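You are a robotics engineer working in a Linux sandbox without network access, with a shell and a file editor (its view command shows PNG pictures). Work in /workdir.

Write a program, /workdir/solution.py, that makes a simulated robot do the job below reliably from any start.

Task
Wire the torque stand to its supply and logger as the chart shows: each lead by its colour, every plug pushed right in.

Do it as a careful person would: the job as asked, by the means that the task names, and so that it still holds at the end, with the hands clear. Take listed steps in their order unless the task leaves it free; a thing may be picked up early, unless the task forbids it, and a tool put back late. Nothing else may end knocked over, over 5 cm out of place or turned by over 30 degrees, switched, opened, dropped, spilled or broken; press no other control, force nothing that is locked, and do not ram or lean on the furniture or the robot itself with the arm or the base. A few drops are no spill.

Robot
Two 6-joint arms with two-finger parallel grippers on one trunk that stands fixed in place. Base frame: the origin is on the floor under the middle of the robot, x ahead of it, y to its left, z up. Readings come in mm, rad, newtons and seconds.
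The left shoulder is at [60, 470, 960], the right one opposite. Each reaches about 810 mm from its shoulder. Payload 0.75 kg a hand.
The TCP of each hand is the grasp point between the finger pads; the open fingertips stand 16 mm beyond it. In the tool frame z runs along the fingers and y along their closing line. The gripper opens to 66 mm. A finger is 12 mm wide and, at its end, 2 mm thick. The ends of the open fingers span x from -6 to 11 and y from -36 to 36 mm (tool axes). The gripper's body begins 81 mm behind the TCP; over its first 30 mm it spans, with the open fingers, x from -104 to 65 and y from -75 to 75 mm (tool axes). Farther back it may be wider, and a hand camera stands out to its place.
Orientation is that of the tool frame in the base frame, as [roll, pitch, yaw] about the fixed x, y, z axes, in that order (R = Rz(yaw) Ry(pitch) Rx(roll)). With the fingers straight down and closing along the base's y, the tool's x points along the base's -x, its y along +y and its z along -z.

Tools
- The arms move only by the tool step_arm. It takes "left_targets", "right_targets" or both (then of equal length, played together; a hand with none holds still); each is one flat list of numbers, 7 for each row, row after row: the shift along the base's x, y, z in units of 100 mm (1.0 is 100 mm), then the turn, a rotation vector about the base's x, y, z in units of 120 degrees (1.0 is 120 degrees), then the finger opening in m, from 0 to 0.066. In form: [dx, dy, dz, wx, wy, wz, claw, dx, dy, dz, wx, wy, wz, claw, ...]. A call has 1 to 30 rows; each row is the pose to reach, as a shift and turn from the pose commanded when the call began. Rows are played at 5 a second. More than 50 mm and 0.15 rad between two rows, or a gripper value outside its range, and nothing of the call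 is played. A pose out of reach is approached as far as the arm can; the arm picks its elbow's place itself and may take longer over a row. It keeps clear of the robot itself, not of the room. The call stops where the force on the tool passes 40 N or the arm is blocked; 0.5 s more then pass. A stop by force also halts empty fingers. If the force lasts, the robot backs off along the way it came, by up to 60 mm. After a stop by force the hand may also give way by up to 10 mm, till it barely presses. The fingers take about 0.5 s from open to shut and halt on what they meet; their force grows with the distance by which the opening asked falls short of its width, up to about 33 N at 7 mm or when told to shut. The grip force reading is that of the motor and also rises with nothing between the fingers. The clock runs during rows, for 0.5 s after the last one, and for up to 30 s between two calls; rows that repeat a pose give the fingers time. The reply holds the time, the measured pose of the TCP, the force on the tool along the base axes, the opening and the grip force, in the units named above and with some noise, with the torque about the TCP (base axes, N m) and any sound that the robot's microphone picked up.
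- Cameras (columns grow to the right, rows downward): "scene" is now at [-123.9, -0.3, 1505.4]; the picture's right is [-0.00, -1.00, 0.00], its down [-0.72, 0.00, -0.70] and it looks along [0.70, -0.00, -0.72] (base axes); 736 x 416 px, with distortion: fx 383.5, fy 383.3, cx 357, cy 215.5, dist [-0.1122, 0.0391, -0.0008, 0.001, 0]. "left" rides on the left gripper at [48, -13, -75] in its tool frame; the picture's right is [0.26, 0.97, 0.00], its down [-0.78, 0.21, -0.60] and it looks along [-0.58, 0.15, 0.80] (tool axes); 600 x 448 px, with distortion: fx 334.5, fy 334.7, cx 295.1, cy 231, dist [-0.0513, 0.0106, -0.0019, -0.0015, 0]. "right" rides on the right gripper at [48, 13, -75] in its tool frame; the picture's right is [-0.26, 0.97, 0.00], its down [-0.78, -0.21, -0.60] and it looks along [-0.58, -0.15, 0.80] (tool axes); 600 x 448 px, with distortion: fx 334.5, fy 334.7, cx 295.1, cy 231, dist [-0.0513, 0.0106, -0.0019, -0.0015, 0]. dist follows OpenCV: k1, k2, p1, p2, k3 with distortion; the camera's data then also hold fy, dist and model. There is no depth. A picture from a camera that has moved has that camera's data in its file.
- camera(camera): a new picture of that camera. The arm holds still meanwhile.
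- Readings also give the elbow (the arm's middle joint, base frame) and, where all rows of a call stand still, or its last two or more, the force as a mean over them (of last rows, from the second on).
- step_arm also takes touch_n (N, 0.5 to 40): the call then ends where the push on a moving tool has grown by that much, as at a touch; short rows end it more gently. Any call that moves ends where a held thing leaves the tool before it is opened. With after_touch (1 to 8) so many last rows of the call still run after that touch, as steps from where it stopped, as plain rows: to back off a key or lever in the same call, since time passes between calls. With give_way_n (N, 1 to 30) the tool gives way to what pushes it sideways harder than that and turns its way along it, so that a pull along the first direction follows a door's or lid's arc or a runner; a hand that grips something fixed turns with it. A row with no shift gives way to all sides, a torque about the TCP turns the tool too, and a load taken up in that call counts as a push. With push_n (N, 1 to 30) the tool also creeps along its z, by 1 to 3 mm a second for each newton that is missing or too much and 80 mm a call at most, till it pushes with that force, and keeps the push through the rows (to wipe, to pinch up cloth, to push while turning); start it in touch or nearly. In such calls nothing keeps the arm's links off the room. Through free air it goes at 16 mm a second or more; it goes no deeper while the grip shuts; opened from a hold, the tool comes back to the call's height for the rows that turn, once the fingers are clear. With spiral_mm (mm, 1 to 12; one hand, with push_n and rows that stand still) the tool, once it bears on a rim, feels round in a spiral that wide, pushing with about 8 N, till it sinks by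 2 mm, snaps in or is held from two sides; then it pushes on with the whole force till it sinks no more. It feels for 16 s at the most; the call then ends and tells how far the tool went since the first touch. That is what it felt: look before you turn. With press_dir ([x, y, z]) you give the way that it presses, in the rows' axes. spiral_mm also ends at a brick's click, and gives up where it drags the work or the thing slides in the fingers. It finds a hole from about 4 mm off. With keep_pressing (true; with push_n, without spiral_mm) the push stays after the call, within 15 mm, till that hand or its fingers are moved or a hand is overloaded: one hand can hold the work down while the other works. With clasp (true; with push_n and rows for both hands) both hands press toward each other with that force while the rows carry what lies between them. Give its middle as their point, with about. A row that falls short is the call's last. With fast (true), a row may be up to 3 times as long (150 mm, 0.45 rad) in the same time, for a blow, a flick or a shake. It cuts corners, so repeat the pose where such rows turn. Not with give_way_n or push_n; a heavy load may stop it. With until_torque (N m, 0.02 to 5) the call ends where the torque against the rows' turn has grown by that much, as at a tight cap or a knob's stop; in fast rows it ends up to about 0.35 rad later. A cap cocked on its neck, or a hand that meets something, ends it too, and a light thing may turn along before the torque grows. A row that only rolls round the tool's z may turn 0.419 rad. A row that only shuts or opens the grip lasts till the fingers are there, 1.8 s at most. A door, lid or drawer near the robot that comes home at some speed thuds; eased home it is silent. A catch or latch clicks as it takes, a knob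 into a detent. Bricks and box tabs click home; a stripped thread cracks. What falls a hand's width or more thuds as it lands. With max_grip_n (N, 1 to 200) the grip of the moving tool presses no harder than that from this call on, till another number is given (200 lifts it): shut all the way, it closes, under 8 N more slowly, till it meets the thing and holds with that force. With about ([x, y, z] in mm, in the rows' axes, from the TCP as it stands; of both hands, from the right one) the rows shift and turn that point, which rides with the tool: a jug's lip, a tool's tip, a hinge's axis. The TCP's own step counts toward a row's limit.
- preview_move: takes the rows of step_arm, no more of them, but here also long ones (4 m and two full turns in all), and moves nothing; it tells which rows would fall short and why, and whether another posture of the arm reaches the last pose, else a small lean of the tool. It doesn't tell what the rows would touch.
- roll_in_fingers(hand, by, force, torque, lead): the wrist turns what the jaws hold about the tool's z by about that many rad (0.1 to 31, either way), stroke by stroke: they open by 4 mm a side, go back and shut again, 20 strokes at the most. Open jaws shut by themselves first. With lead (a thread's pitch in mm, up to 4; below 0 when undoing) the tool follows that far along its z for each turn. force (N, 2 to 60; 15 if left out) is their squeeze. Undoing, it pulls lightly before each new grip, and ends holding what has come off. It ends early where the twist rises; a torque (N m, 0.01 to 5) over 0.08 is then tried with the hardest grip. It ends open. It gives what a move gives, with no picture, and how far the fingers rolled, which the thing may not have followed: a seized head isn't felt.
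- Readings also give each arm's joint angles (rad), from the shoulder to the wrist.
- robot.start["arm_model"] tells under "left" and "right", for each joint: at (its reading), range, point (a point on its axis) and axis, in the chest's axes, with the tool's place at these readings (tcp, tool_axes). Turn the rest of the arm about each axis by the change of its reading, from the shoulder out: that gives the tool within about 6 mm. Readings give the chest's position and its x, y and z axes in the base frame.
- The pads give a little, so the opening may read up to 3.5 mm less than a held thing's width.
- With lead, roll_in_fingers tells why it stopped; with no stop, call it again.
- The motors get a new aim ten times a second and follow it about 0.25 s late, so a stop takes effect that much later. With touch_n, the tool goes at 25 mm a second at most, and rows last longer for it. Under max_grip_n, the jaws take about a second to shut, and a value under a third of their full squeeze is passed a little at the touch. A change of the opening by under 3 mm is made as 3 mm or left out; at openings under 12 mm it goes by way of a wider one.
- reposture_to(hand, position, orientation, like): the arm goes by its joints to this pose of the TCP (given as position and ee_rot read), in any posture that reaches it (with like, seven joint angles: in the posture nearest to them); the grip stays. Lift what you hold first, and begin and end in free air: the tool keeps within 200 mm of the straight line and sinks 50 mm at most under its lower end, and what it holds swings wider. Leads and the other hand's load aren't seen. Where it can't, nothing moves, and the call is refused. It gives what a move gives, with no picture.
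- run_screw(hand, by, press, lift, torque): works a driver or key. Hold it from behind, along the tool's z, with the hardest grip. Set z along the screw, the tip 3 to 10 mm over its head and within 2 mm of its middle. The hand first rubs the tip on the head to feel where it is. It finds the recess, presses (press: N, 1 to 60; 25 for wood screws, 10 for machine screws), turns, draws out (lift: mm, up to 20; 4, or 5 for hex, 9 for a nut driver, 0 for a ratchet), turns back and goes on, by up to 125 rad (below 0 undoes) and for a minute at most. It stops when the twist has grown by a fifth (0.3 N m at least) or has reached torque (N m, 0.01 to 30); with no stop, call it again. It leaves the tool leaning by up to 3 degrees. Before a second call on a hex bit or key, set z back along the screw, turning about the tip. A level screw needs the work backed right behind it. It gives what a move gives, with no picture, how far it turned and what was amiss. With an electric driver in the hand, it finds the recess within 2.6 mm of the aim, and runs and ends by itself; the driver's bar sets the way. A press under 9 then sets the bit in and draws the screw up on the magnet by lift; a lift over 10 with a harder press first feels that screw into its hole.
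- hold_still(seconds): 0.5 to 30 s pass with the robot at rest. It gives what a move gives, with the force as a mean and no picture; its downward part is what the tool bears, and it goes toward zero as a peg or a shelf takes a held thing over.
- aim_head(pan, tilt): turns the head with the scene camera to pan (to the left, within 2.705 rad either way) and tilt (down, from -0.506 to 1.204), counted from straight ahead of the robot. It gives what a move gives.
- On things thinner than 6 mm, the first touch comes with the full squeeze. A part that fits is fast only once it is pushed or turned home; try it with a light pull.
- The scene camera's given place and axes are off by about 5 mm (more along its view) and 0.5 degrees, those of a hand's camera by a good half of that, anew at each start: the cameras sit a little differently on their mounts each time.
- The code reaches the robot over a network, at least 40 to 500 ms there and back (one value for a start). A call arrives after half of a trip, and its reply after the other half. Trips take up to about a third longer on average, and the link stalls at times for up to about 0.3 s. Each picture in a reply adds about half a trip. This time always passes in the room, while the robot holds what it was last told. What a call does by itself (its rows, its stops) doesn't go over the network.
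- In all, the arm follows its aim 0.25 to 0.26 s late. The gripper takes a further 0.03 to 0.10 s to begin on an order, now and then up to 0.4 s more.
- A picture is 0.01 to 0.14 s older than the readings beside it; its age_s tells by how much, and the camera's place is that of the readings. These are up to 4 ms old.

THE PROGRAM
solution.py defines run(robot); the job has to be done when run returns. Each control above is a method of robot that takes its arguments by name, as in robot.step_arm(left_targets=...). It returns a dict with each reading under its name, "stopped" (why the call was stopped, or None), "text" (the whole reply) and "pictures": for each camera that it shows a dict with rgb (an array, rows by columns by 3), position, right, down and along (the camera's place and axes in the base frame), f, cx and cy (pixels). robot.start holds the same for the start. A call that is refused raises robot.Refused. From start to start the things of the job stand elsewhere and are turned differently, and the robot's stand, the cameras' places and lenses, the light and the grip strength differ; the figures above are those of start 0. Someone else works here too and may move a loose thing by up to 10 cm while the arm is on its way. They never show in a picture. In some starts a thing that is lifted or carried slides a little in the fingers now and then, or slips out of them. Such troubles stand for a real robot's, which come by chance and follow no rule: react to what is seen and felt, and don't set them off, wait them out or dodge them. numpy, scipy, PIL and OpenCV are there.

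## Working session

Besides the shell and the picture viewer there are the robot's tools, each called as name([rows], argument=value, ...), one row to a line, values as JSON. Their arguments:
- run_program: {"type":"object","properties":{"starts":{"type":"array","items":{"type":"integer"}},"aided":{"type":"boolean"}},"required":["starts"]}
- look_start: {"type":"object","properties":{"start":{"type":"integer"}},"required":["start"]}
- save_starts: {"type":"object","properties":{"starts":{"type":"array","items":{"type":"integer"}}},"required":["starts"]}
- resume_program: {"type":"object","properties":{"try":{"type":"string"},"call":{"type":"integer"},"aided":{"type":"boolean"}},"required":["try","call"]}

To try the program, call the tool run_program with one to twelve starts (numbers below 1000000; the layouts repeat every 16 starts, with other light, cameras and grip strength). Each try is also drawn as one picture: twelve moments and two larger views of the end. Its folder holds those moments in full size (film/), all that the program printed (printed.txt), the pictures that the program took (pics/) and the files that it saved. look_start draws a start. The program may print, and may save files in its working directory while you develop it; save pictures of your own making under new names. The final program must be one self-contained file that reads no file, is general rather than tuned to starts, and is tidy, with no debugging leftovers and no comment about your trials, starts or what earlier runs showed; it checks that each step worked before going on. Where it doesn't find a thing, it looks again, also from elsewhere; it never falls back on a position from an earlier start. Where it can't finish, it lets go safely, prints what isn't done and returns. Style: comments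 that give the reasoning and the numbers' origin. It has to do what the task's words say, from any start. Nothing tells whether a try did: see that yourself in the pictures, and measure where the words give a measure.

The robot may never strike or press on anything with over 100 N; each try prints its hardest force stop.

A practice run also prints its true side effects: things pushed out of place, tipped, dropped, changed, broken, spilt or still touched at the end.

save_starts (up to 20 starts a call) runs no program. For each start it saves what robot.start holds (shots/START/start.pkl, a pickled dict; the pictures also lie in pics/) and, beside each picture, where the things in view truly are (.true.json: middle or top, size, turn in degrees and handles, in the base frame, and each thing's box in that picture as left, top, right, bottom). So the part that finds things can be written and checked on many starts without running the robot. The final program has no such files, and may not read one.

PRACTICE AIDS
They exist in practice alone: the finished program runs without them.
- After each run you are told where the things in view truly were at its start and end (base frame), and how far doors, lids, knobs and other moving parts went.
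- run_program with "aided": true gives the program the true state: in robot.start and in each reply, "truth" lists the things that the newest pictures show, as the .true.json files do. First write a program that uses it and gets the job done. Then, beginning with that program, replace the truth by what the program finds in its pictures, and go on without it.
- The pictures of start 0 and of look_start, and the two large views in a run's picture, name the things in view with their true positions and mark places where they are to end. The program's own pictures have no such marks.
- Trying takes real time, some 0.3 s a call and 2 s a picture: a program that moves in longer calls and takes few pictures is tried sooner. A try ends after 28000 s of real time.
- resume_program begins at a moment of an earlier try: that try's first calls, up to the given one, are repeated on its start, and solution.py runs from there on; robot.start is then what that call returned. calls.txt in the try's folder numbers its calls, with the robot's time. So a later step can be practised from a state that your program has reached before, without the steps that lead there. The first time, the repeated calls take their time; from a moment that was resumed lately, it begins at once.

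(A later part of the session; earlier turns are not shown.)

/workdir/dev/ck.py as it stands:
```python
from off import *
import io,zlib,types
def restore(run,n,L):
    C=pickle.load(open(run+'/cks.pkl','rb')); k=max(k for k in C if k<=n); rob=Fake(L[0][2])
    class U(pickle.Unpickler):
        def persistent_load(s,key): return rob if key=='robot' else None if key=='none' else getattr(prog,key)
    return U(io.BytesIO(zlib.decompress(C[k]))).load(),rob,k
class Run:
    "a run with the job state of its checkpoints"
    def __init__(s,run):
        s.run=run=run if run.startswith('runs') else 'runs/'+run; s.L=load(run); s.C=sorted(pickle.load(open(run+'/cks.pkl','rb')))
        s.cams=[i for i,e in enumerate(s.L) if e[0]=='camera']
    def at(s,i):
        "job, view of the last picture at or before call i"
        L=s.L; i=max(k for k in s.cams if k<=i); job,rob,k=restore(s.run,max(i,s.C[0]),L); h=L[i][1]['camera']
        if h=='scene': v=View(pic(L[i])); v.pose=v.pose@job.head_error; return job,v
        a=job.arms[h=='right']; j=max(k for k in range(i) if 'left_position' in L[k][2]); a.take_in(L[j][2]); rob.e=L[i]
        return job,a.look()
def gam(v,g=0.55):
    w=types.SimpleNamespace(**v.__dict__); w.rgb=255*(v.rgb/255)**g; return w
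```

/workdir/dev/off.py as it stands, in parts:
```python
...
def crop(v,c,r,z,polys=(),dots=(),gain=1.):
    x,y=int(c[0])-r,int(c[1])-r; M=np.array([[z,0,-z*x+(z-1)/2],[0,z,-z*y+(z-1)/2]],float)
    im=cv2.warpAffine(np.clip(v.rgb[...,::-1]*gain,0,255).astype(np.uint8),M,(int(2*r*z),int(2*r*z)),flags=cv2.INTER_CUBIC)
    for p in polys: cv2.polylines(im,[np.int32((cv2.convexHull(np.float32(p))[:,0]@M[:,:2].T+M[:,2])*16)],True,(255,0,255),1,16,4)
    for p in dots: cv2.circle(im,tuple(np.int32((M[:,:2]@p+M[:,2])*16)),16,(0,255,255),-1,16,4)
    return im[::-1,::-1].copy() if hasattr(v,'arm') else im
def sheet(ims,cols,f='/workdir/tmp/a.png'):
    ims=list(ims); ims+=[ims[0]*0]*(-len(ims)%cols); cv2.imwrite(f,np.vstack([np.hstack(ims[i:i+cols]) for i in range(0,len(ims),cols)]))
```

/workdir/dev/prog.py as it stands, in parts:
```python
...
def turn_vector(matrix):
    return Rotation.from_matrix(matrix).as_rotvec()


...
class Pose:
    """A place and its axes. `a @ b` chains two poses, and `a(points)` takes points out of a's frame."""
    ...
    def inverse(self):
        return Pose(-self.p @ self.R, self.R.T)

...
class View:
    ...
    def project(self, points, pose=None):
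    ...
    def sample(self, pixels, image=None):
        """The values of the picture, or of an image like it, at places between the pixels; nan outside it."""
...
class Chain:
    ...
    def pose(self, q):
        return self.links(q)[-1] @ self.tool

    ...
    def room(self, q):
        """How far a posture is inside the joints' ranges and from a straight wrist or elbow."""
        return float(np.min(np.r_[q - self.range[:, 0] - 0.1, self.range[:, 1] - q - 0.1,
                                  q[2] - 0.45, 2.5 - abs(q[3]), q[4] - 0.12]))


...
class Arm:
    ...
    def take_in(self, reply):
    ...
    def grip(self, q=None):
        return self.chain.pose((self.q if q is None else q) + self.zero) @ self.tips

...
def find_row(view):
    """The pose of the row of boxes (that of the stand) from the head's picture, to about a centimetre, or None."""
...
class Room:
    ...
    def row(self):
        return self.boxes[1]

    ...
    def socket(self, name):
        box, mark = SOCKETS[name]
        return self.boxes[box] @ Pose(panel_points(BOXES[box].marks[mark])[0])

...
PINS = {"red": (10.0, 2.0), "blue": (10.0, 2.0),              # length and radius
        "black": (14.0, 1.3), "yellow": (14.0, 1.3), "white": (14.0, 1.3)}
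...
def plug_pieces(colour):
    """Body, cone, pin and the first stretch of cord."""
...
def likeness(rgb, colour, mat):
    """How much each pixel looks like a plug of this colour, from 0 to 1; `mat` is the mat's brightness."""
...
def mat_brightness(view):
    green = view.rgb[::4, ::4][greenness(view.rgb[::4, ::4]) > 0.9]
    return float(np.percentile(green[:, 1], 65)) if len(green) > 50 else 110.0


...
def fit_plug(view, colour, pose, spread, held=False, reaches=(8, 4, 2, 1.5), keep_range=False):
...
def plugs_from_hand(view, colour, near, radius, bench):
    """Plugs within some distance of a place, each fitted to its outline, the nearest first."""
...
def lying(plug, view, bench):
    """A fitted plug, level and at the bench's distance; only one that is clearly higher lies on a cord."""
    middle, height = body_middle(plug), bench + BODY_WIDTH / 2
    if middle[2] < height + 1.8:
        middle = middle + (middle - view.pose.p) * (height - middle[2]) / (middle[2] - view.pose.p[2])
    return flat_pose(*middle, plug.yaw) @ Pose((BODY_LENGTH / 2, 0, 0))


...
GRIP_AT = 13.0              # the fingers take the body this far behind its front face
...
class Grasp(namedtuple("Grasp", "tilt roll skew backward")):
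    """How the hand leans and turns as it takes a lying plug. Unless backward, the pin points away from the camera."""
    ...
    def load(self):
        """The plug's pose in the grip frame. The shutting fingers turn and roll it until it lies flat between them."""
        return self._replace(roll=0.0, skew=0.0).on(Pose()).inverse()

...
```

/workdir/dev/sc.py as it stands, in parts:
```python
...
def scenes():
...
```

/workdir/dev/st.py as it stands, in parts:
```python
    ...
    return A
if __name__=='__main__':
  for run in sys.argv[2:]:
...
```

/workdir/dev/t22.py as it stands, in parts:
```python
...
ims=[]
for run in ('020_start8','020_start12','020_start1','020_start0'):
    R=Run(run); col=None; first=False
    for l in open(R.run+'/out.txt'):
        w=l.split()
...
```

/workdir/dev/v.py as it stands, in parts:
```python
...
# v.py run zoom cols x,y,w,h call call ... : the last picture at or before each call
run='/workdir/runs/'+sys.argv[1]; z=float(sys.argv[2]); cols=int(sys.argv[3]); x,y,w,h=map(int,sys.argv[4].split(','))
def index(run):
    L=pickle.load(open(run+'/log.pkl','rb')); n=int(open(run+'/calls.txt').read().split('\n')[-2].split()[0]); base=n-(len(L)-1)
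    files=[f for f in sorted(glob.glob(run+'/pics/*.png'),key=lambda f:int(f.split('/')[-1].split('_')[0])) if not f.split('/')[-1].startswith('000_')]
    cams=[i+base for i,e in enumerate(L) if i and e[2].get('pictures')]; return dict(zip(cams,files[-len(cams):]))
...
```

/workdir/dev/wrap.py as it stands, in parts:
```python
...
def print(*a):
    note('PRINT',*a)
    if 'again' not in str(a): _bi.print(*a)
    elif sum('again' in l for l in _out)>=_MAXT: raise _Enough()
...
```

View /workdir/tmp/a.png

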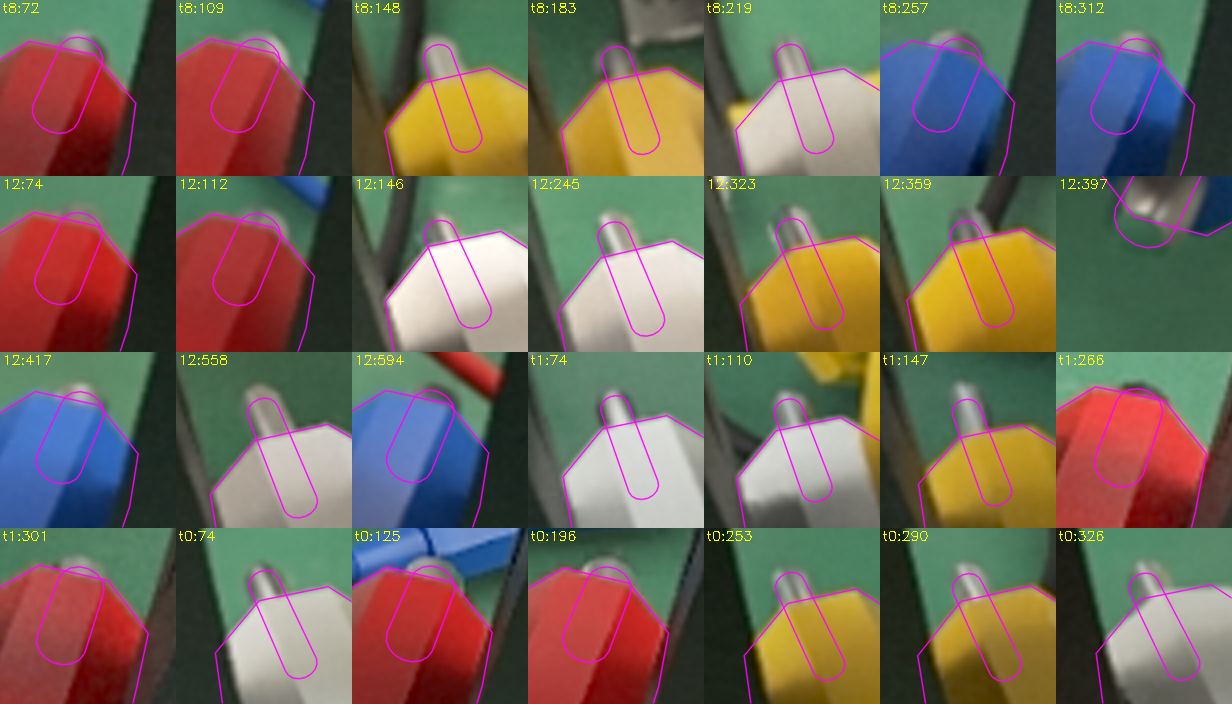

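```bash
cd /workdir; cat > dev/t23.py <<'E'
from ck import *
import re
def events(R):
    "per pick: colour, calls of hover, near, shut, loads"
    out=[]
    for l in open(R.run+'/out.txt'):
        w=l.split()
        if len(w)>2 and w[1]=='==': out.append(dict(col=w[2],hand=w[3],loads=[],ok=False,at=int(w[0][1:-1])))
        if len(w)>2 and w[1] in('hover','near','shut'): out[-1][w[1]]=int(w[0][1:-1])
        if len(w)>2 and w[1]=='load': out[-1]['loads'].append(int(w[0][1:-1]))
    return out
def near_plug(R,e):
    job,v=R.at(e['near']); a=v.arm; g=a.grip(v.q); c=g((0,0,24)); 
    f=plugs_from_hand(v,e['col'],c,30,job.room.bench)
    return job,v,(f[0].pose if f else None)
if __name__=='__main__':
  ims=[]
  for run in ('020_start8','020_start12','020_start1','020_start0'):
    R=Run(run)
    for e in events(R):
        if 'near' not in e: continue
        job,v,P=near_plug(R,e); col=e['col']
        if P is None: continue
        f=fit_plug(v,col,P,[2.5,1.5,2.5,.03,.12,.02],keep_range=True); d=P.inverse()@f.pose
        t=v.project(P((PINS[col][0],0,0)))
        ims.append(crop(gam(v,.7),t+[0,-8],22,4,[v.project(P(p)) for p in plug_pieces(col)[:3]]))
        cv2.putText(ims[-1],run[-2:]+':%d p%.1f'%(e['near'],np.degrees(turn_vector(d.R))[1]),(2,12),0,.45,(0,255,255))
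  sheet(ims[:28],7)
E
python3 dev/t23.py
```

```text
(no output)
```

View /workdir/tmp/a.png

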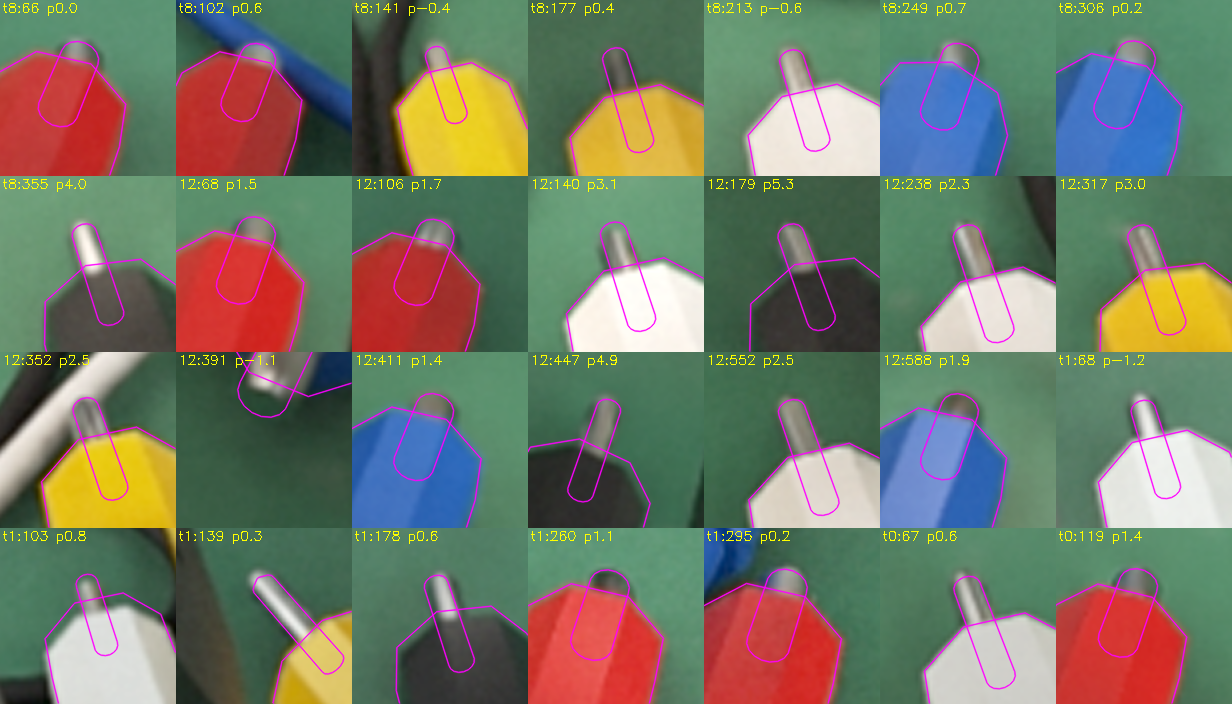

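```bash
cd /workdir; cat > dev/ev.py <<'E'
from ck import *
import re
def picks(run):
    "successful insertions with all that is needed to judge an estimator"
    f='/workdir/runs/'+run+'/picks.pkl'
    R=Run(run); out=[]; E=[]
    for l in open(R.run+'/out.txt'):
        w=l.split()
        if len(w)<2 or w[0][0]!='[': continue
        i=int(w[0][1:-1])
        if w[1]=='==': E.append(dict(col=w[2],hand=w[3],name=' '.join(w[4:]).split(' [')[0],loads=[],press=[],ok=False,miss=0,run=run))
        if not E: continue
        e=E[-1]
        if w[1]=='hover': e['grasp']=Grasp(*eval(l[l.index('('):]))
        if w[1] in('hover','near','shut'): e[w[1]]=i
        if w[1]=='load': e['loads'].append(i)
        if w[1]=='press': e['press'].append(i)
        if w[1]=='MISS': e['miss']+=1; e['press']=[]
        if 'snap' in l: e['ok']=True
    for e in E:
        if not e['ok']: continue
        job,v=R.at(e['near']); a=v.arm; g=a.grip(v.q); col=e['col']; room=job.room
        job,vh=R.at(e['hover']); f=plugs_from_hand(vh,col,vh.arm.grip(vh.q)((0,0,65)),30,room.bench)
        e['hover_pose']=f[0].pose; e['near_view']=v
        a.take_in(R.L[e['shut']][2]); e['shut_grip']=a.grip(); e['room']=room; e['views']=[R.at(i)[1] for i in e['loads']]
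        e['grips']=[]; e['forces']=[]
        for i in e['press']: a.take_in(R.L[i][2]); e['grips'].append(a.grip()); e['forces'].append(a.force)
        out.append(e)
    return out
def prior(e):
    v=e['near_view']; fit=fit_plug(v,e['col'],e['hover_pose'],[2,2,1.5,.2,.06,.05]); plug=lying(fit.pose,v,e['room'].bench)
    return Pose(e['shut_grip'].inverse()(plug(-GRIP_AT*X))*[1,0,1],e['grasp'].load.R)@Pose(GRIP_AT*X)
def judge(e,load):
    s=e['room'].socket(e['name']).inverse(); T=np.array([s((g@load)(PINS[e['col']][0]*X)) for g in e['grips']])
    k=np.argmax(T[:,0]>3.2); return np.r_[T[-1,0]-PINS[e['col']][0],T[k,1:]]
E
cat > dev/t24.py <<'E'
from ev import *
E=[e for r in ('020_start8','020_start12','020_start1','020_start0') for e in picks(r)]
res=[]
for e in E:
    p=prior(e); r=[judge(e,p)]; ps=[]
    for sp in (0.12,0.01):
        v=e['views'][0]; g=v.arm.grip(v.q); f=fit_plug(v,e['col'],g@p,[2.5,1.5,2.5,.03,sp,.02],held=True,keep_range=True); l=g.inverse()@f.pose; r.append(judge(e,l)); ps.append(np.degrees(turn_vector((p.inverse()@l).R))[1])
    print(e['run'][-2:],e['near'],e['col'][:3],e['hand'][0],e['miss'],*[x.round(1) for x in r],np.round(ps,1))
    if not e['miss']: res.append(np.concatenate(r))
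print(np.mean(res,0),np.std(res,0))
E
python3 dev/t24.py
```

```text
t8 66 red l 0 [0.5 0.1 0.1] [ 0.6  0.3 -0.1] [0.6 0.3 0.1] [0.7 0.2]
t8 102 red l 0 [-1.7 -0.2  0.3] [-1.3 -0.1 -0.2] [-1.3 -0.5  0.6] [2.2 0.3]
t8 141 yel r 0 [-0.9 -0.5  0.7] [-0.1 -0.2  0.2] [-0.1 -0.2  0.6] [1.2 0.3]
t8 177 yel r 0 [0.6 0.  0.6] [ 0.6 -0.2  0.1] [ 0.6 -0.2  0.4] [1.2 0.4]
t8 213 whi r 0 [ 0.4  0.3 -0.5] [ 0.6  0.2 -0.5] [ 0.6  0.1 -0.4] [0.4 0.1]
t8 249 blu l 0 [ 0.9  0.2 -0.2] [ 0.8  0.  -1.1] [ 0.8 -0.1 -0.5] [1.7 0.1]
t8 306 blu l 0 [ 0.1 -0.1  0.2] [ 0.2 -0.1 -0.1] [ 0.2 -0.1  0.2] [1.  0.3]
12 68 red l 0 [-0.1  0.2  0.5] [ 0.  -0.1 -0.5] [-0.  -0.5  0.4] [2.5 0.3]
12 106 red l 0 [-0.1  0.3 -0.3] [ 0.1  0.  -1.1] [ 0.1 -0.3 -0.5] [2.  0.4]
12 140 whi r 0 [0.3 0.1 3.5] [0.5 0.5 1.8] [0.5 1.2 3.1] [3.1 0.4]
12 179 bla r 1 [-0.9 -0.7  7.1] [-0.2 -0.1  5.6] [-0.8  0.2  6.9] [3.8 0.1]
12 317 yel r 0 [-0.2 -0.7  2.2] [-0.3  0.5  0.6] [-0.2  1.   1.8] [2.5 0.3]
12 352 yel r 0 [-1.8 -0.7  1.3] [-1.1  0.1  0. ] [-0.9  0.7  2.1] [3.9 0.2]
12 411 blu l 0 [-0.1  0.2 -0.3] [ 0.1  0.1 -1. ] [ 0.1 -0.3 -0.2] [2.4 0.3]
12 447 bla l 3 [5.9 1.1 6. ] [6.5 0.4 4.1] [5.8 0.  5.7] [4.1 0.2]
12 552 whi r 0 [-0.5 -1.3  0.9] [-0.6 -0.  -0.3] [-0.7 -0.1  0.4] [2.2 0.5]
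12 588 blu l 0 [-0.1  0.4  0.1] [ 0.3  0.1 -0.5] [ 0.2 -0.1  0.2] [2.2 0.3]
t1 68 whi r 0 [ 1.3 -0.4  0.1] [ 1.1 -0.9 -0.1] [ 1.1 -0.9 -0.1] [-0. -0.]
t1 103 whi r 0 [ 0.6 -0.2 -0.5] [ 0.4 -0.5 -0.9] [ 0.3 -0.4 -0.7] [0.6 0.1]
t1 139 yel r 0 [ 0.3 -0.7  2.4] [ 1.  -0.3  0.7] [1.1 0.2 2. ] [2.9 0.4]
t1 260 red l 0 [ 0.3 -0.4 -1. ] [ 0.2  0.7 -2. ] [ 0.2  0.5 -1.3] [2.6 0.7]
t1 295 red l 0 [-2.2 -0.3 -0.3] [-0.9  0.8 -0.2] [-0.9  0.   1.2] [3.7 0.4]
t0 67 whi r 1 [ 0.2 -0.1 -2.2] [ 0.1 -0.8 -2.3] [ 0.1 -0.7 -2.3] [ 0. -0.]
t0 119 red l 1 [-0.2  0.7 -2. ] [-0.3  1.  -3.2] [-0.3  0.6 -2.3] [2.7 0.4]
t0 190 red l 0 [-0.3  0.3  0.4] [-0.3  0.3 -1. ] [-0.5  0.1  0. ] [3.1 0.4]
t0 247 yel r 0 [ 1.9 -1.1 -1. ] [ 1.8 -1.6 -0.5] [ 1.7 -1.7 -0.8] [-0.9 -0.4]
t0 283 yel r 0 [ 0.1 -0.8  2. ] [-0.4 -0.7 -0.1] [-0.4 -0.4  1.3] [2.8 0.5]
t0 319 whi r 0 [ 0.9 -1.1  1.3] [ 0.2 -0.4 -0.3] [ 0.2 -0.5  0.3] [1.5 0.3]
[-0.01 -0.26  0.53  0.14 -0.06 -0.28  0.13 -0.1   0.42] [0.93 0.49 1.1  0.7  0.51 0.73 0.68 0.58 1.02]
```

```bash
cd /workdir; python3 - <<'E'
import re
s=open('dev/ev.py').read()
s=s.replace("if w[1]=='press': e['press'].append(i)","if w[1]=='press' and not e['miss']: e['press'].append(i)").replace("e['miss']+=1; e['press']=[]","e['miss']+=1").replace("if not e['ok']: continue","if not e['press']: continue")
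open('dev/ev.py','w').write(s)
E
cat > dev/t24.py <<'E'
from ev import *
E=[e for r in ('020_start8','020_start12','020_start1','020_start0') for e in picks(r)]
for e in E:
    p=prior(e); r=[]; ps=[]; s=e['room'].socket(e['name']).inverse(); pin=PINS[e['col']][0]
    for sp,kr in ((0.12,1),(0.01,1),(0.01,0)):
        v=e['views'][0]; g=v.arm.grip(v.q); f=fit_plug(v,e['col'],g@p,[2.5 if kr else 6,1.5,2.5 if kr else 6,.03,sp,.02],held=True,keep_range=kr); l=g.inverse()@f.pose
        T=np.array([s((g@l)(pin*X)) for g in e['grips']]); r.append(T[0])
        if sp<.1 and kr: T1=T
    print(e['run'][-2:],e['near'],e['col'][:3],e['hand'][0],e['miss'],*['%4.1f %4.1f %4.1f |'%tuple(x) for x in r],' '.join('%.1f'%x for x in T1[:7,0]),'| z',' '.join('%.1f'%x for x in T1[:7,2]))
E
python3 dev/t24.py
```

```text
t8 66 red l 0  2.4 -0.2  0.7 |  2.4 -0.3  0.9 |  2.5 -0.2  0.8 | 2.4 2.5 2.6 3.3 5.4 6.6 9.2 | z 0.9 0.7 0.7 0.1 -0.4 -0.5 -0.7
t8 102 red l 0  1.8 -0.1 -0.7 |  1.8 -0.5  0.0 |  2.8  0.1 -0.8 | 1.8 2.0 2.1 2.1 2.2 2.1 2.3 | z 0.0 0.3 0.4 0.3 0.3 0.3 0.2
t8 141 yel r 0  2.3 -0.0  0.5 |  2.3  0.0  0.9 |  2.8 -0.0  0.6 | 2.3 3.0 3.6 7.1 9.6 13.7 13.9 | z 0.9 0.8 0.6 1.5 1.4 1.2 1.1
t8 177 yel r 0  1.4 -0.6  0.4 |  1.4 -0.5  0.7 |  1.5 -0.5  0.7 | 1.4 1.8 2.8 3.9 8.2 10.1 14.3 | z 0.7 0.6 0.4 0.4 0.4 0.3 0.1
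t8 213 whi r 0  2.8  0.1 -0.6 |  2.8  0.1 -0.5 |  2.7  0.1 -0.4 | 2.8 3.1 3.6 7.4 10.2 14.0 14.6 | z -0.5 -0.6 -0.4 1.2 0.9 1.0 0.5
t8 249 blu l 0  1.9  1.5 -0.9 |  1.9  1.3 -0.3 |  3.1  1.6 -1.3 | 1.9 2.3 2.8 5.4 6.3 10.4 10.8 | z -0.3 -0.6 -0.5 -0.5 -0.3 -0.3 -0.7
t8 306 blu l 0  2.0  0.4  0.4 |  2.0  0.4  0.7 |  2.3  0.4  0.5 | 2.0 2.2 3.5 4.5 5.0 5.7 6.1 | z 0.7 0.5 0.2 -0.3 -0.2 -0.2 -0.1
t8 355 bla r 4  0.9  0.9  2.3 |  0.3  1.1  3.8 |  2.9  0.9  2.8 | 0.3 0.4 0.4 0.5 0.5 0.5 1.0 | z 3.8 3.7 3.6 3.6 3.6 3.6 3.5
12 68 red l 0  1.8 -1.3  0.2 |  1.8 -1.7  1.1 |  3.3 -1.1 -0.2 | 1.8 3.4 4.0 5.0 5.0 5.6 5.8 | z 1.1 0.4 0.3 0.2 0.2 0.1 0.1
12 106 red l 0  2.8 -0.3 -1.0 |  2.9 -0.6 -0.4 |  3.8 -0.1 -1.1 | 2.9 4.4 6.5 7.4 9.8 10.1 | z -0.4 -0.5 -0.7 -0.6 -0.5 -1.1
12 140 whi r 0  0.9 -0.0  1.4 |  1.0  0.7  2.7 |  1.8 -0.0  1.8 | 1.0 1.3 1.4 1.4 5.4 9.5 14.1 | z 2.7 2.4 2.3 2.3 3.1 3.4 3.4
12 179 bla r 1 -0.3 -0.2  0.6 | -0.7  0.1  2.0 |  3.2 -0.7 -0.3 | -0.7 -0.5 -0.0 0.0 3.3 6.5 7.2 | z 2.0 1.6 1.4 1.4 3.4 4.6 4.2
12 238 whi r 4  0.6 -0.2  0.2 |  0.5  0.1  1.1 |  1.6 -0.4  0.3 | 0.5 0.6 0.7 | z 1.1 1.1 1.1
12 317 yel r 0  3.3  0.5  0.6 |  3.4  1.0  1.8 |  3.9  0.6  1.0 | 3.4 4.8 7.3 8.4 10.2 13.1 13.8 | z 1.8 2.1 2.1 1.9 1.9 2.4 2.1
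12 352 yel r 0  2.4 -0.1 -0.4 |  2.6  0.5  1.7 |  4.1 -0.4 -0.2 | 2.6 3.0 5.7 7.6 8.6 9.1 9.1 | z 1.7 1.8 2.1 1.9 2.2 2.2 2.2
12 411 blu l 0  2.4 -0.5 -1.1 |  2.4 -0.8 -0.3 |  3.9 -0.2 -1.6 | 2.4 3.4 4.3 4.8 5.2 7.8 9.8 | z -0.3 -0.2 -0.3 -0.4 -0.6 -0.6 -0.6
12 447 bla l 3  0.9 -0.6  0.5 |  0.5 -0.9  2.0 |  1.7 -0.8  1.1 | 0.5 0.6 0.7 0.7 0.6 0.6 0.7 | z 2.0 2.0 1.9 1.8 1.8 1.8 1.7
12 552 whi r 0  1.3 -0.2 -0.2 |  1.2 -0.2  0.5 |  2.0 -0.3 -0.2 | 1.2 3.4 6.5 8.4 13.0 13.3 | z 0.5 0.4 0.7 0.5 0.5 0.4
12 588 blu l 0  1.9 -0.9  0.4 |  1.8 -1.1  1.0 |  2.9 -0.7  0.2 | 1.8 2.2 4.2 5.8 9.4 10.2 | z 1.0 0.9 0.2 0.2 0.4 0.2
t1 68 whi r 0  3.4 -0.9 -0.1 |  3.4 -0.9 -0.1 |  3.3 -0.9 -0.0 | 3.4 4.8 8.9 10.9 13.5 15.1 | z -0.1 -0.1 -0.3 -0.4 -0.6 -0.8
t1 103 whi r 0  2.9 -0.4 -0.9 |  2.9 -0.4 -0.7 | 19.6 -3.6 -14.3 | 2.9 4.1 7.5 9.6 12.0 14.1 14.3 | z -0.7 -0.7 0.3 0.1 -0.1 0.1 -0.2
t1 139 yel r 0  1.8  0.2 -0.6 |  1.9  0.6  0.6 |  2.6  0.2 -0.2 | 1.9 3.4 6.9 8.4 9.5 12.9 15.1 | z 0.6 2.0 3.0 2.8 2.1 2.7 2.0
t1 178 bla r 3  0.1  1.4  4.8 |  0.4  1.6  7.7 |  2.8  0.3  3.7 | 0.4 0.5 1.2 1.3 1.3 1.3 1.4 | z 7.7 7.5 6.9 6.7 6.6 6.1 6.0
t1 260 red l 0  2.6  0.6 -1.2 |  2.5  0.5 -0.6 |  3.4  0.7 -1.2 | 2.5 3.8 5.6 7.3 10.1 10.2 | z -0.6 -1.3 -1.4 -1.4 -1.3 -1.4
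t1 295 red l 0  2.2  0.6 -0.4 |  2.2 -0.1  0.9 |  3.8  0.7 -0.5 | 2.2 3.4 4.4 5.8 8.9 9.1 | z 0.9 1.2 1.2 1.1 2.1 2.0
t0 67 whi r 1  0.8 -1.2 -1.2 |  0.8 -1.2 -1.2 |  0.5 -1.1 -1.1 | 0.8 0.8 0.8 | z -1.2 -1.0 -1.1
t0 119 red l 1  0.7  0.8 -1.4 |  0.7  0.4 -0.6 |  1.8  0.9 -1.6 | 0.7 0.9 0.9 | z -0.6 -0.7 -0.9
t0 190 red l 0  1.8  1.5 -0.7 |  1.6  1.2  0.3 |  3.0  1.6 -0.8 | 1.6 2.1 2.0 2.3 3.9 5.0 5.8 | z 0.3 0.2 0.0 -0.0 0.0 -0.2 -0.2
t0 247 yel r 0  1.1  2.1 -0.6 |  1.1  1.9 -0.9 |  0.4  2.2 -0.5 | 1.1 1.1 1.2 5.5 9.5 12.8 14.8 | z -0.9 -1.0 -1.0 -0.8 -0.5 -0.7 -1.1
t0 283 yel r 0  2.2 -0.9 -0.1 |  2.3 -0.6  1.3 |  3.2 -0.9  0.2 | 2.3 3.7 6.0 8.2 9.5 13.2 13.6 | z 1.3 1.3 1.0 1.0 0.8 1.1 0.6
t0 319 whi r 0  2.3 -0.5 -0.3 |  2.3 -0.5  0.3 |  2.7 -0.6 -0.1 | 2.3 3.1 4.3 7.1 9.2 9.8 11.8 | z 0.3 0.3 0.3 1.7 1.4 1.6 1.1
```

```bash
cd /workdir; cat > dev/heads.py <<'E'
import sys; from ck import *
# heads.py cols run [run...] : the head's pictures, drawn as seen from above
cols=int(sys.argv[1]); ims=[]
for a in sys.argv[2:]:
    run,*rg=a.split(':'); R=Run(run); lo,hi=map(int,rg[0].split('-')) if rg else (0,9999)
    for i in R.cams:
        if R.L[i][1]['camera']=='scene' and i>=R.C[0] and lo<=i<=hi:
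            job,v=R.at(i); s=1.6; xs=np.arange(90,-260,-s); ys=np.arange(500,-500,-s)
            P=np.stack([*np.meshgrid(xs,ys,indexing='ij'),np.full((len(xs),len(ys)),5.)],-1)
            im=np.clip(np.nan_to_num(v.sample(v.project(job.room.row(P))))[...,::-1]*1.2,0,255).astype(np.uint8).copy()
            cv2.putText(im,f'{run[4:]} {i}',(3,14),0,.5,(0,255,255),1); ims.append(im)
sheet(ims,cols)
E
python3 dev/heads.py 2 020_start1 020_start0:170-240; sed -n '/^\[223\]/,/^\[236\]/p;/^\[353\]/,/^\[359\]/p' runs/020_start0/out.txt | cut -c1-150
```

```text
[223]   blue [-89. 184.] -120 STAND BRAKE 0.87 left 1.57
[223]   blue [-53. 168.] -114 SUPPLY OUT 2 1.78 left 0.00
[223]   black [-115.   22.] 102 LOGGER CH 1 0.83 right 0.00
[223]   black [-135.   46.] 90 SUPPLY MON 0.54 left 2.04
[223]   yellow [-69. -46.] 90 LOGGER CH 2 0.56 right 0.51
[223]   yellow [-145.  -70.] 114 STAND SPEED 0.66 right 0.53
[223]   white [-169. -236.] 60 STAND TORQUE 0.70 right 1.91
[223] == black right LOGGER CH 1 [-115.    22.     6.5] 102.00
[225] PRINT no black plug where one was seen; looking again
[232]   blue [-87. 186.] -120 STAND BRAKE 0.87 left 1.57
[232]   blue [-53. 168.] -114 SUPPLY OUT 2 1.78 left 0.00
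[232]   black [-115.   22.] 102 LOGGER CH 1 0.83 right 0.00
[232]   black [-135.   46.] 90 SUPPLY MON 0.54 left 2.04
[232]   yellow [-69. -46.] 90 LOGGER CH 2 0.56 right 0.51
[232]   yellow [-145.  -70.] 114 STAND SPEED 0.66 right 0.53
[232]   white [-169. -236.] 60 STAND TORQUE 0.70 right 1.91
[232] == blue left SUPPLY OUT 2 [-53.  168.    6.5] -114.00
[234] hover [ 0.35 -3.08  0.  ] -1.35 0.99 (0.38, 0.3, 0.4, False)
[236] hover [-0.11 -0.21  0.  ] -0.36 0.98 (0.3, 0.3, 0.4, False)
[353]   blue [-89. 184.] -120 STAND BRAKE 0.87 left 1.56
[353]   blue [-53. 168.] -114 SUPPLY OUT 2 1.78 left 0.00
[353]   black [-117.   22.] 102 LOGGER CH 1 0.83 right 0.00
[353]   black [-133.   52.] 96 SUPPLY MON 0.54 left 2.04
[353] == black right LOGGER CH 1 [-117.    22.     6.5] 102.00
[355] hover [5.33 7.72 0.  ] 3.30 0.47 (0.38, -0.15, 0.0, False)
[357] hover [-15.34  26.2    0.  ] -10.51 0.64 (0.48, -0.15, -0.2, False)
[359] hover [ 1.29 -0.09  0.  ] 2.05 0.41 (0.48, -0.15, -0.2, False)
```

View /workdir/tmp/a.png

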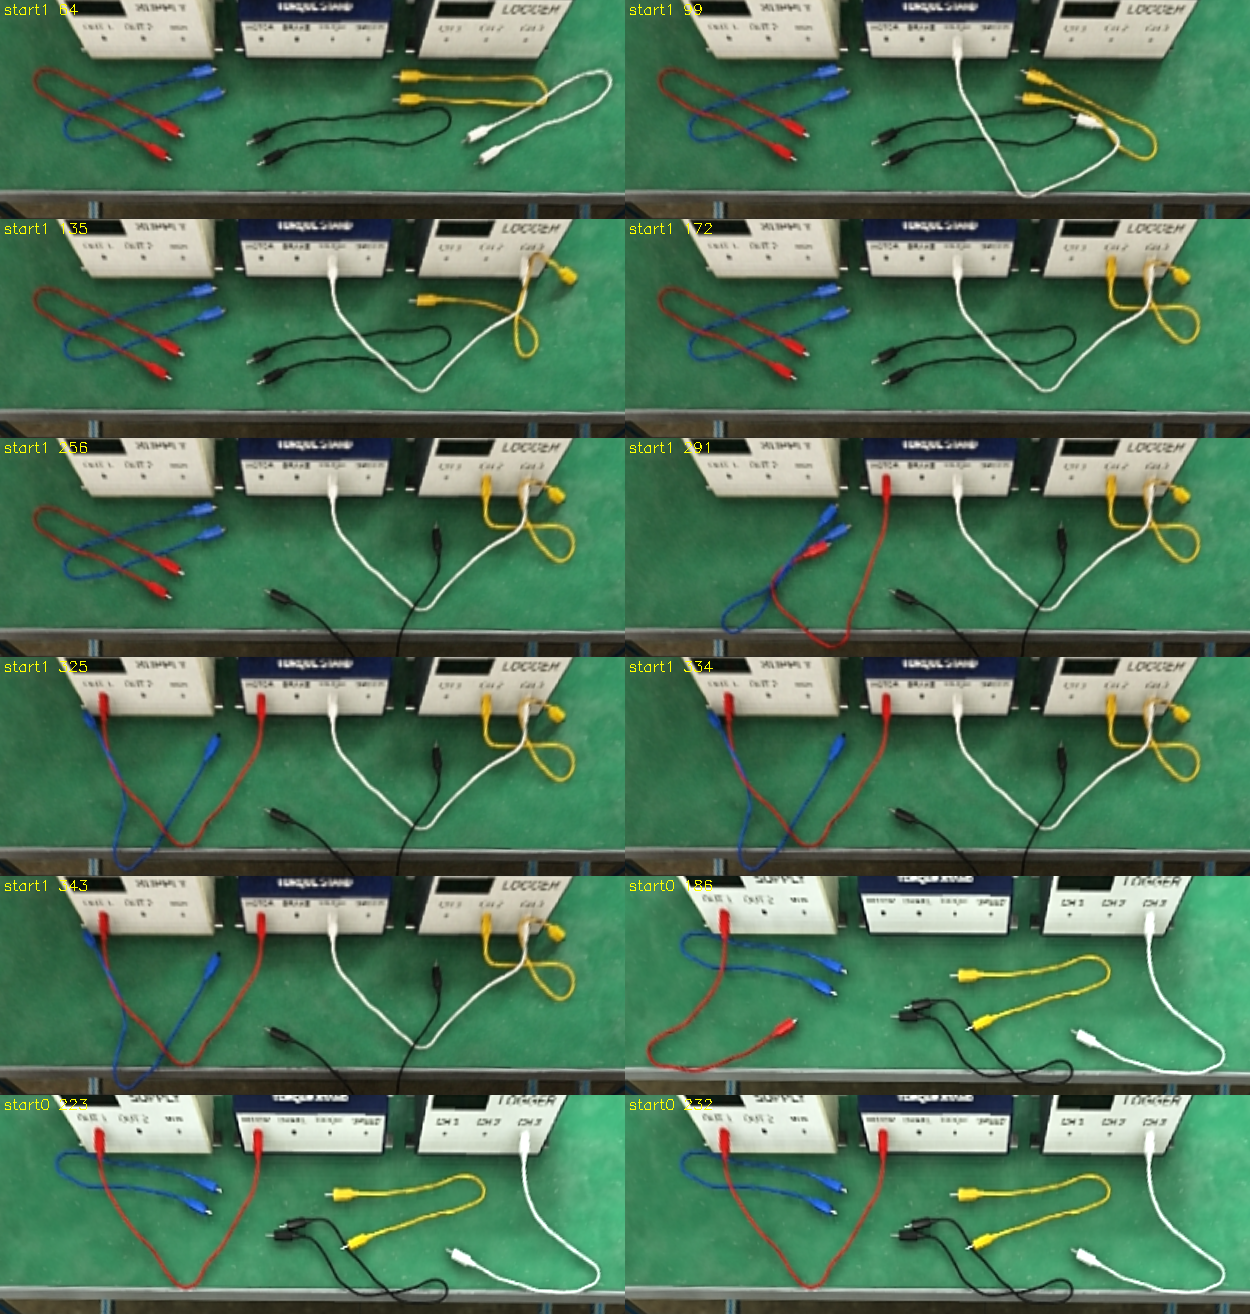

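```bash
cd /workdir; cat dev/sc.py; ls runs | tr '\n' ' '; cat dev/t20.py
```

```text
from off import *
import json
def scenes():
    for s in range(16):
        run=f'runs/004_start{s}' if s<7 else f'runs/014_start{s}'
        L=pickle.load(open(run+'/log.pkl','rb')) if s<7 else load(run)
        e=[e for e in L if e[0]=='camera' and e[1]['camera']=='scene'][0]
        v=View(e[2]['pictures']['scene'] if s<7 else pic(e))
        T=e[2].get('truth')
        if T is None:
            T={(t['name'],tuple(t['centre'])):t for f in glob.glob(f'shots/{s}/pics/*.true.json') for t in json.load(open(f))['things']}.values()
        yield s,v,[t for t in T if 'plug' in t['name']]
def ortho(v,im=None,step=1.5,x0=580,x1=220,y0=520,y1=-480):
    x,y=np.meshgrid(np.arange(x0,x1,-step),np.arange(y0,y1,-step),indexing='ij')
    return np.nan_to_num(v.sample(v.project(np.stack([x,y,x*0+746],-1)),im))
if __name__=='__main__':
    C={c:[] for c in CHART}; ims=[]
    for s,v,T in scenes():
        w=np.float32(greenness(v.rgb)>.9); bg=cv2.GaussianBlur(v.rgb*w[...,None],(0,0),7)/(cv2.GaussianBlur(w,(0,0),7)[...,None]+1e-4)
        for t in T:
            c=t['name'].split()[0]; u,w_=np.int32(v.project(t['centre'])+.5); win=np.s_[w_-5:w_+6,u-5:u+6]
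            d=((v.rgb-bg)/bg[...,1:2])[win].reshape(-1,3); k=dict(red=[1,-1,0],blue=[-.3,-.3,1],yellow=[1,.3,-1],white=[1,.5,1],black=[-.5,-1,-.5])[c]
            C[c].append(d[np.argsort(d@k)[-6:]].mean(0))
        print(s,len(T),bg[int(v.project([400,0,740])[1]),370],end='; ')
        if s in (2,5,10,12,14,15): ims.append(np.uint8(ortho(v)[...,::-1]))
    for c in C: print(c,np.percentile(C[c],[10,50,90],axis=0).tolist().__repr__()[:0],*np.percentile(C[c],[10,50,90],axis=0))
    sheet(ims,2)
002_start1 003_start0 004_start0 004_start1 004_start2 004_start3 004_start4 004_start5 004_start6 004_start7 005_start0 006_start0 007_start0 007_start16 008_start0 009_start0 009_start16 009_start32 010_start0 011_start0 011_start7 012_start0 012_start7 013_start7 014_start10 014_start11 014_start12 014_start13 014_start14 014_start15 014_start7 014_start8 014_start9 015_start0 016_start0 017_start0 018_start0 019_start0 019_start12 019_start8 020_start0 020_start1 020_start12 020_start8 # planner dry run on the 16 first scenes
from sc import *
import time
L=load('runs/014_start8')
for s,v,T in scenes():
    st=L[0][2]; job=Job(Fake(st)); row=find_row(v); job.room=Room([row@Pose((0,b.place,0)) for b in BOXES]); t=time.time()
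    loose={c:job.loose_plugs(v,c) for c in CHART}; out=[]
    for c in loose:
        for p,n in job.tasks(c,loose[c]):
            w=job.way(c,p,n); out.append(n.split(' ',1)[1].replace(' ','')+':'+('NONE' if not w else w[1].hand[0]+('SHIFT' if w[2] is SHIFTING_GRASPS else '')+'%.1f'%best_grasp(w[1],p,w[2],job.room).cost))
    print(s,row.p[:2],*out,'%.0fs'%(time.time()-t))
```

```bash
cd /workdir; cat > dev/t25.py <<'E'
from sc import *
ims=[]
for s,v,T in scenes():
    row=find_row(v); st=1.6; xs=np.arange(10,-230,-st); ys=np.arange(500,-500,-st)
    P=np.stack([*np.meshgrid(xs,ys,indexing='ij'),np.full((len(xs),len(ys)),5.)],-1)
    im=np.clip(np.nan_to_num(v.sample(v.project(row(P))))[...,::-1]*1.1,0,255).astype(np.uint8).copy(); cv2.putText(im,'%d  x%.0f'%(s,row.p[0]),(3,14),0,.5,(0,255,255),1); ims.append(im)
sheet(ims,2)
E
python3 dev/t25.py
```

```text
(no output)
```

View /workdir/tmp/a.png

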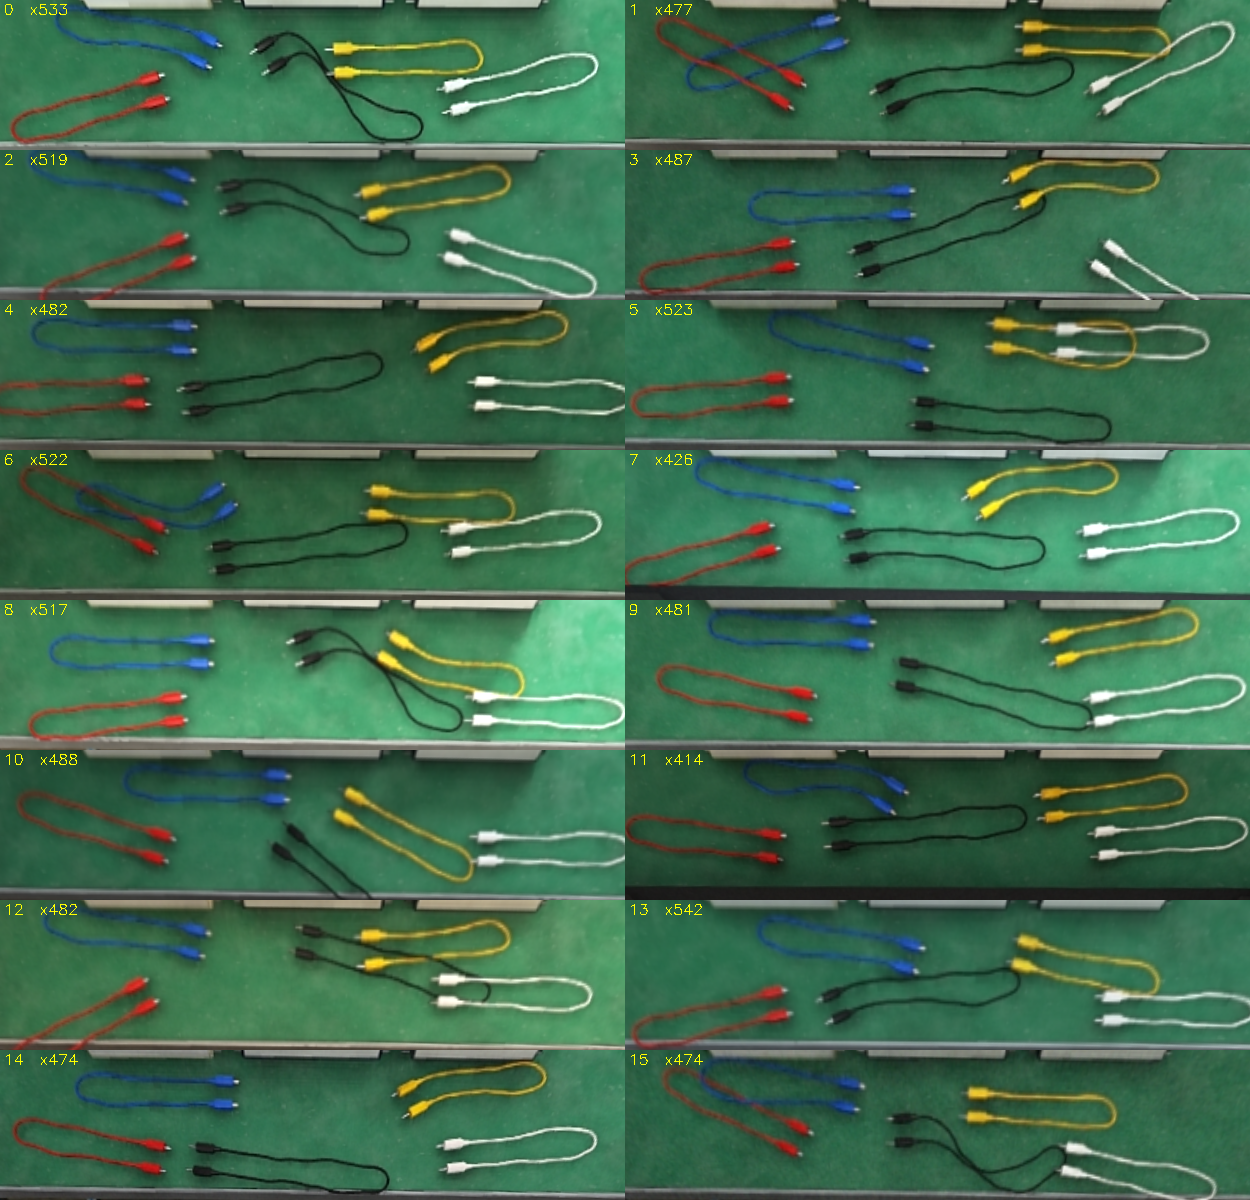

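```bash
cd /workdir; python3 dev/v.py 020_start1 0.68 3 0,0,600,448 66 74 101 103 110 113 293 295 301 304 327 132
```

```text
(no output)
```

View /workdir/tmp/a.png

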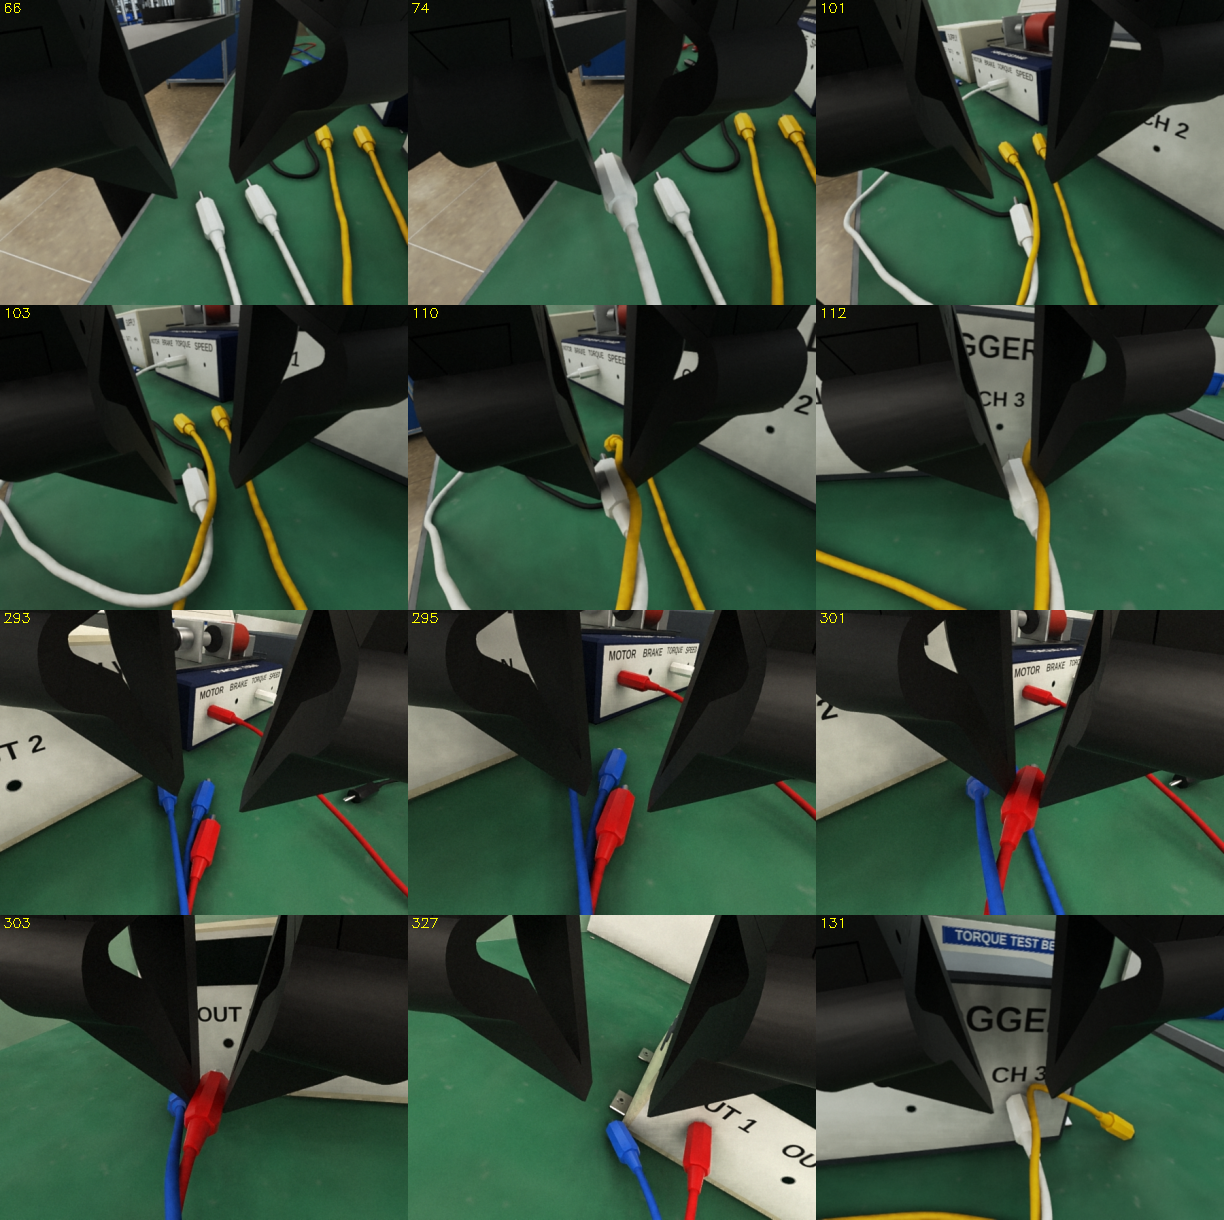

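```bash
cd /workdir; cat > dev/t26.py <<'E'
from ck import *
ims=[]
for run,calls in (('020_start8',(284,295)),('020_start0',(225,355,357,359)),('020_start1',(336,)),('020_start12',(175,))):
    R=Run(run)
    for i in calls:
        job,v=R.at(i); a=v.arm; near=a.grip(v.q)((0,0,60)); b=job.room.bench
        chance=np.float32(likeness(v.rgb,'black',mat_brightness(v)))
        S=[]; sp=prog.search_plugs
        def spy(*a,**k): r=sp(*a,**k); S.extend(r); return r
        prog.search_plugs=spy; found=plugs_from_hand(v,'black',near,30,b); prog.search_plugs=sp
        F=[fit_plug(v,'black',s.pose,[4,4,2.5,.2,.06,.15],reaches=(12,8,4,2,1.5)) for s in S[:3]]
        print(run,i,mat_brightness(v),[(round(s.score,2),round(f.share,2)) for s,f in zip(S,F)])
        c=v.project(near)+[0,-15]
        ims.append(crop(gam(v,.7),c,75,2,[v.project(f.pose(p)) for f in F[:2] for p in plug_pieces('black')[:2]]))
        w=gam(v); w.rgb=np.dstack([chance*255]*3); ims.append(crop(w,c,75,2))
sheet(ims,4)
E
python3 dev/t26.py
```

```text
020_start8 284 120.0 [(1.3, 0.28)]
020_start8 295 131.0 [(1.3, 0.3)]
020_start0 225 100.0 [(1.28, 0.35), (0.9, 0.3), (0.45, 0.0)]
020_start0 355 102.0 [(1.18, 0.34), (1.01, 0.27), (0.44, 0.0)]
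020_start0 357 97.0 [(1.02, 0.25), (0.95, 0.41), (0.51, 0.0)]
020_start0 359 95.0 [(1.2, 0.44), (1.02, 0.12)]
020_start1 336 97.0 [(1.3, 0.35)]
020_start12 175 121.0 [(1.3, 0.62), (0.75, 0.74)]
```

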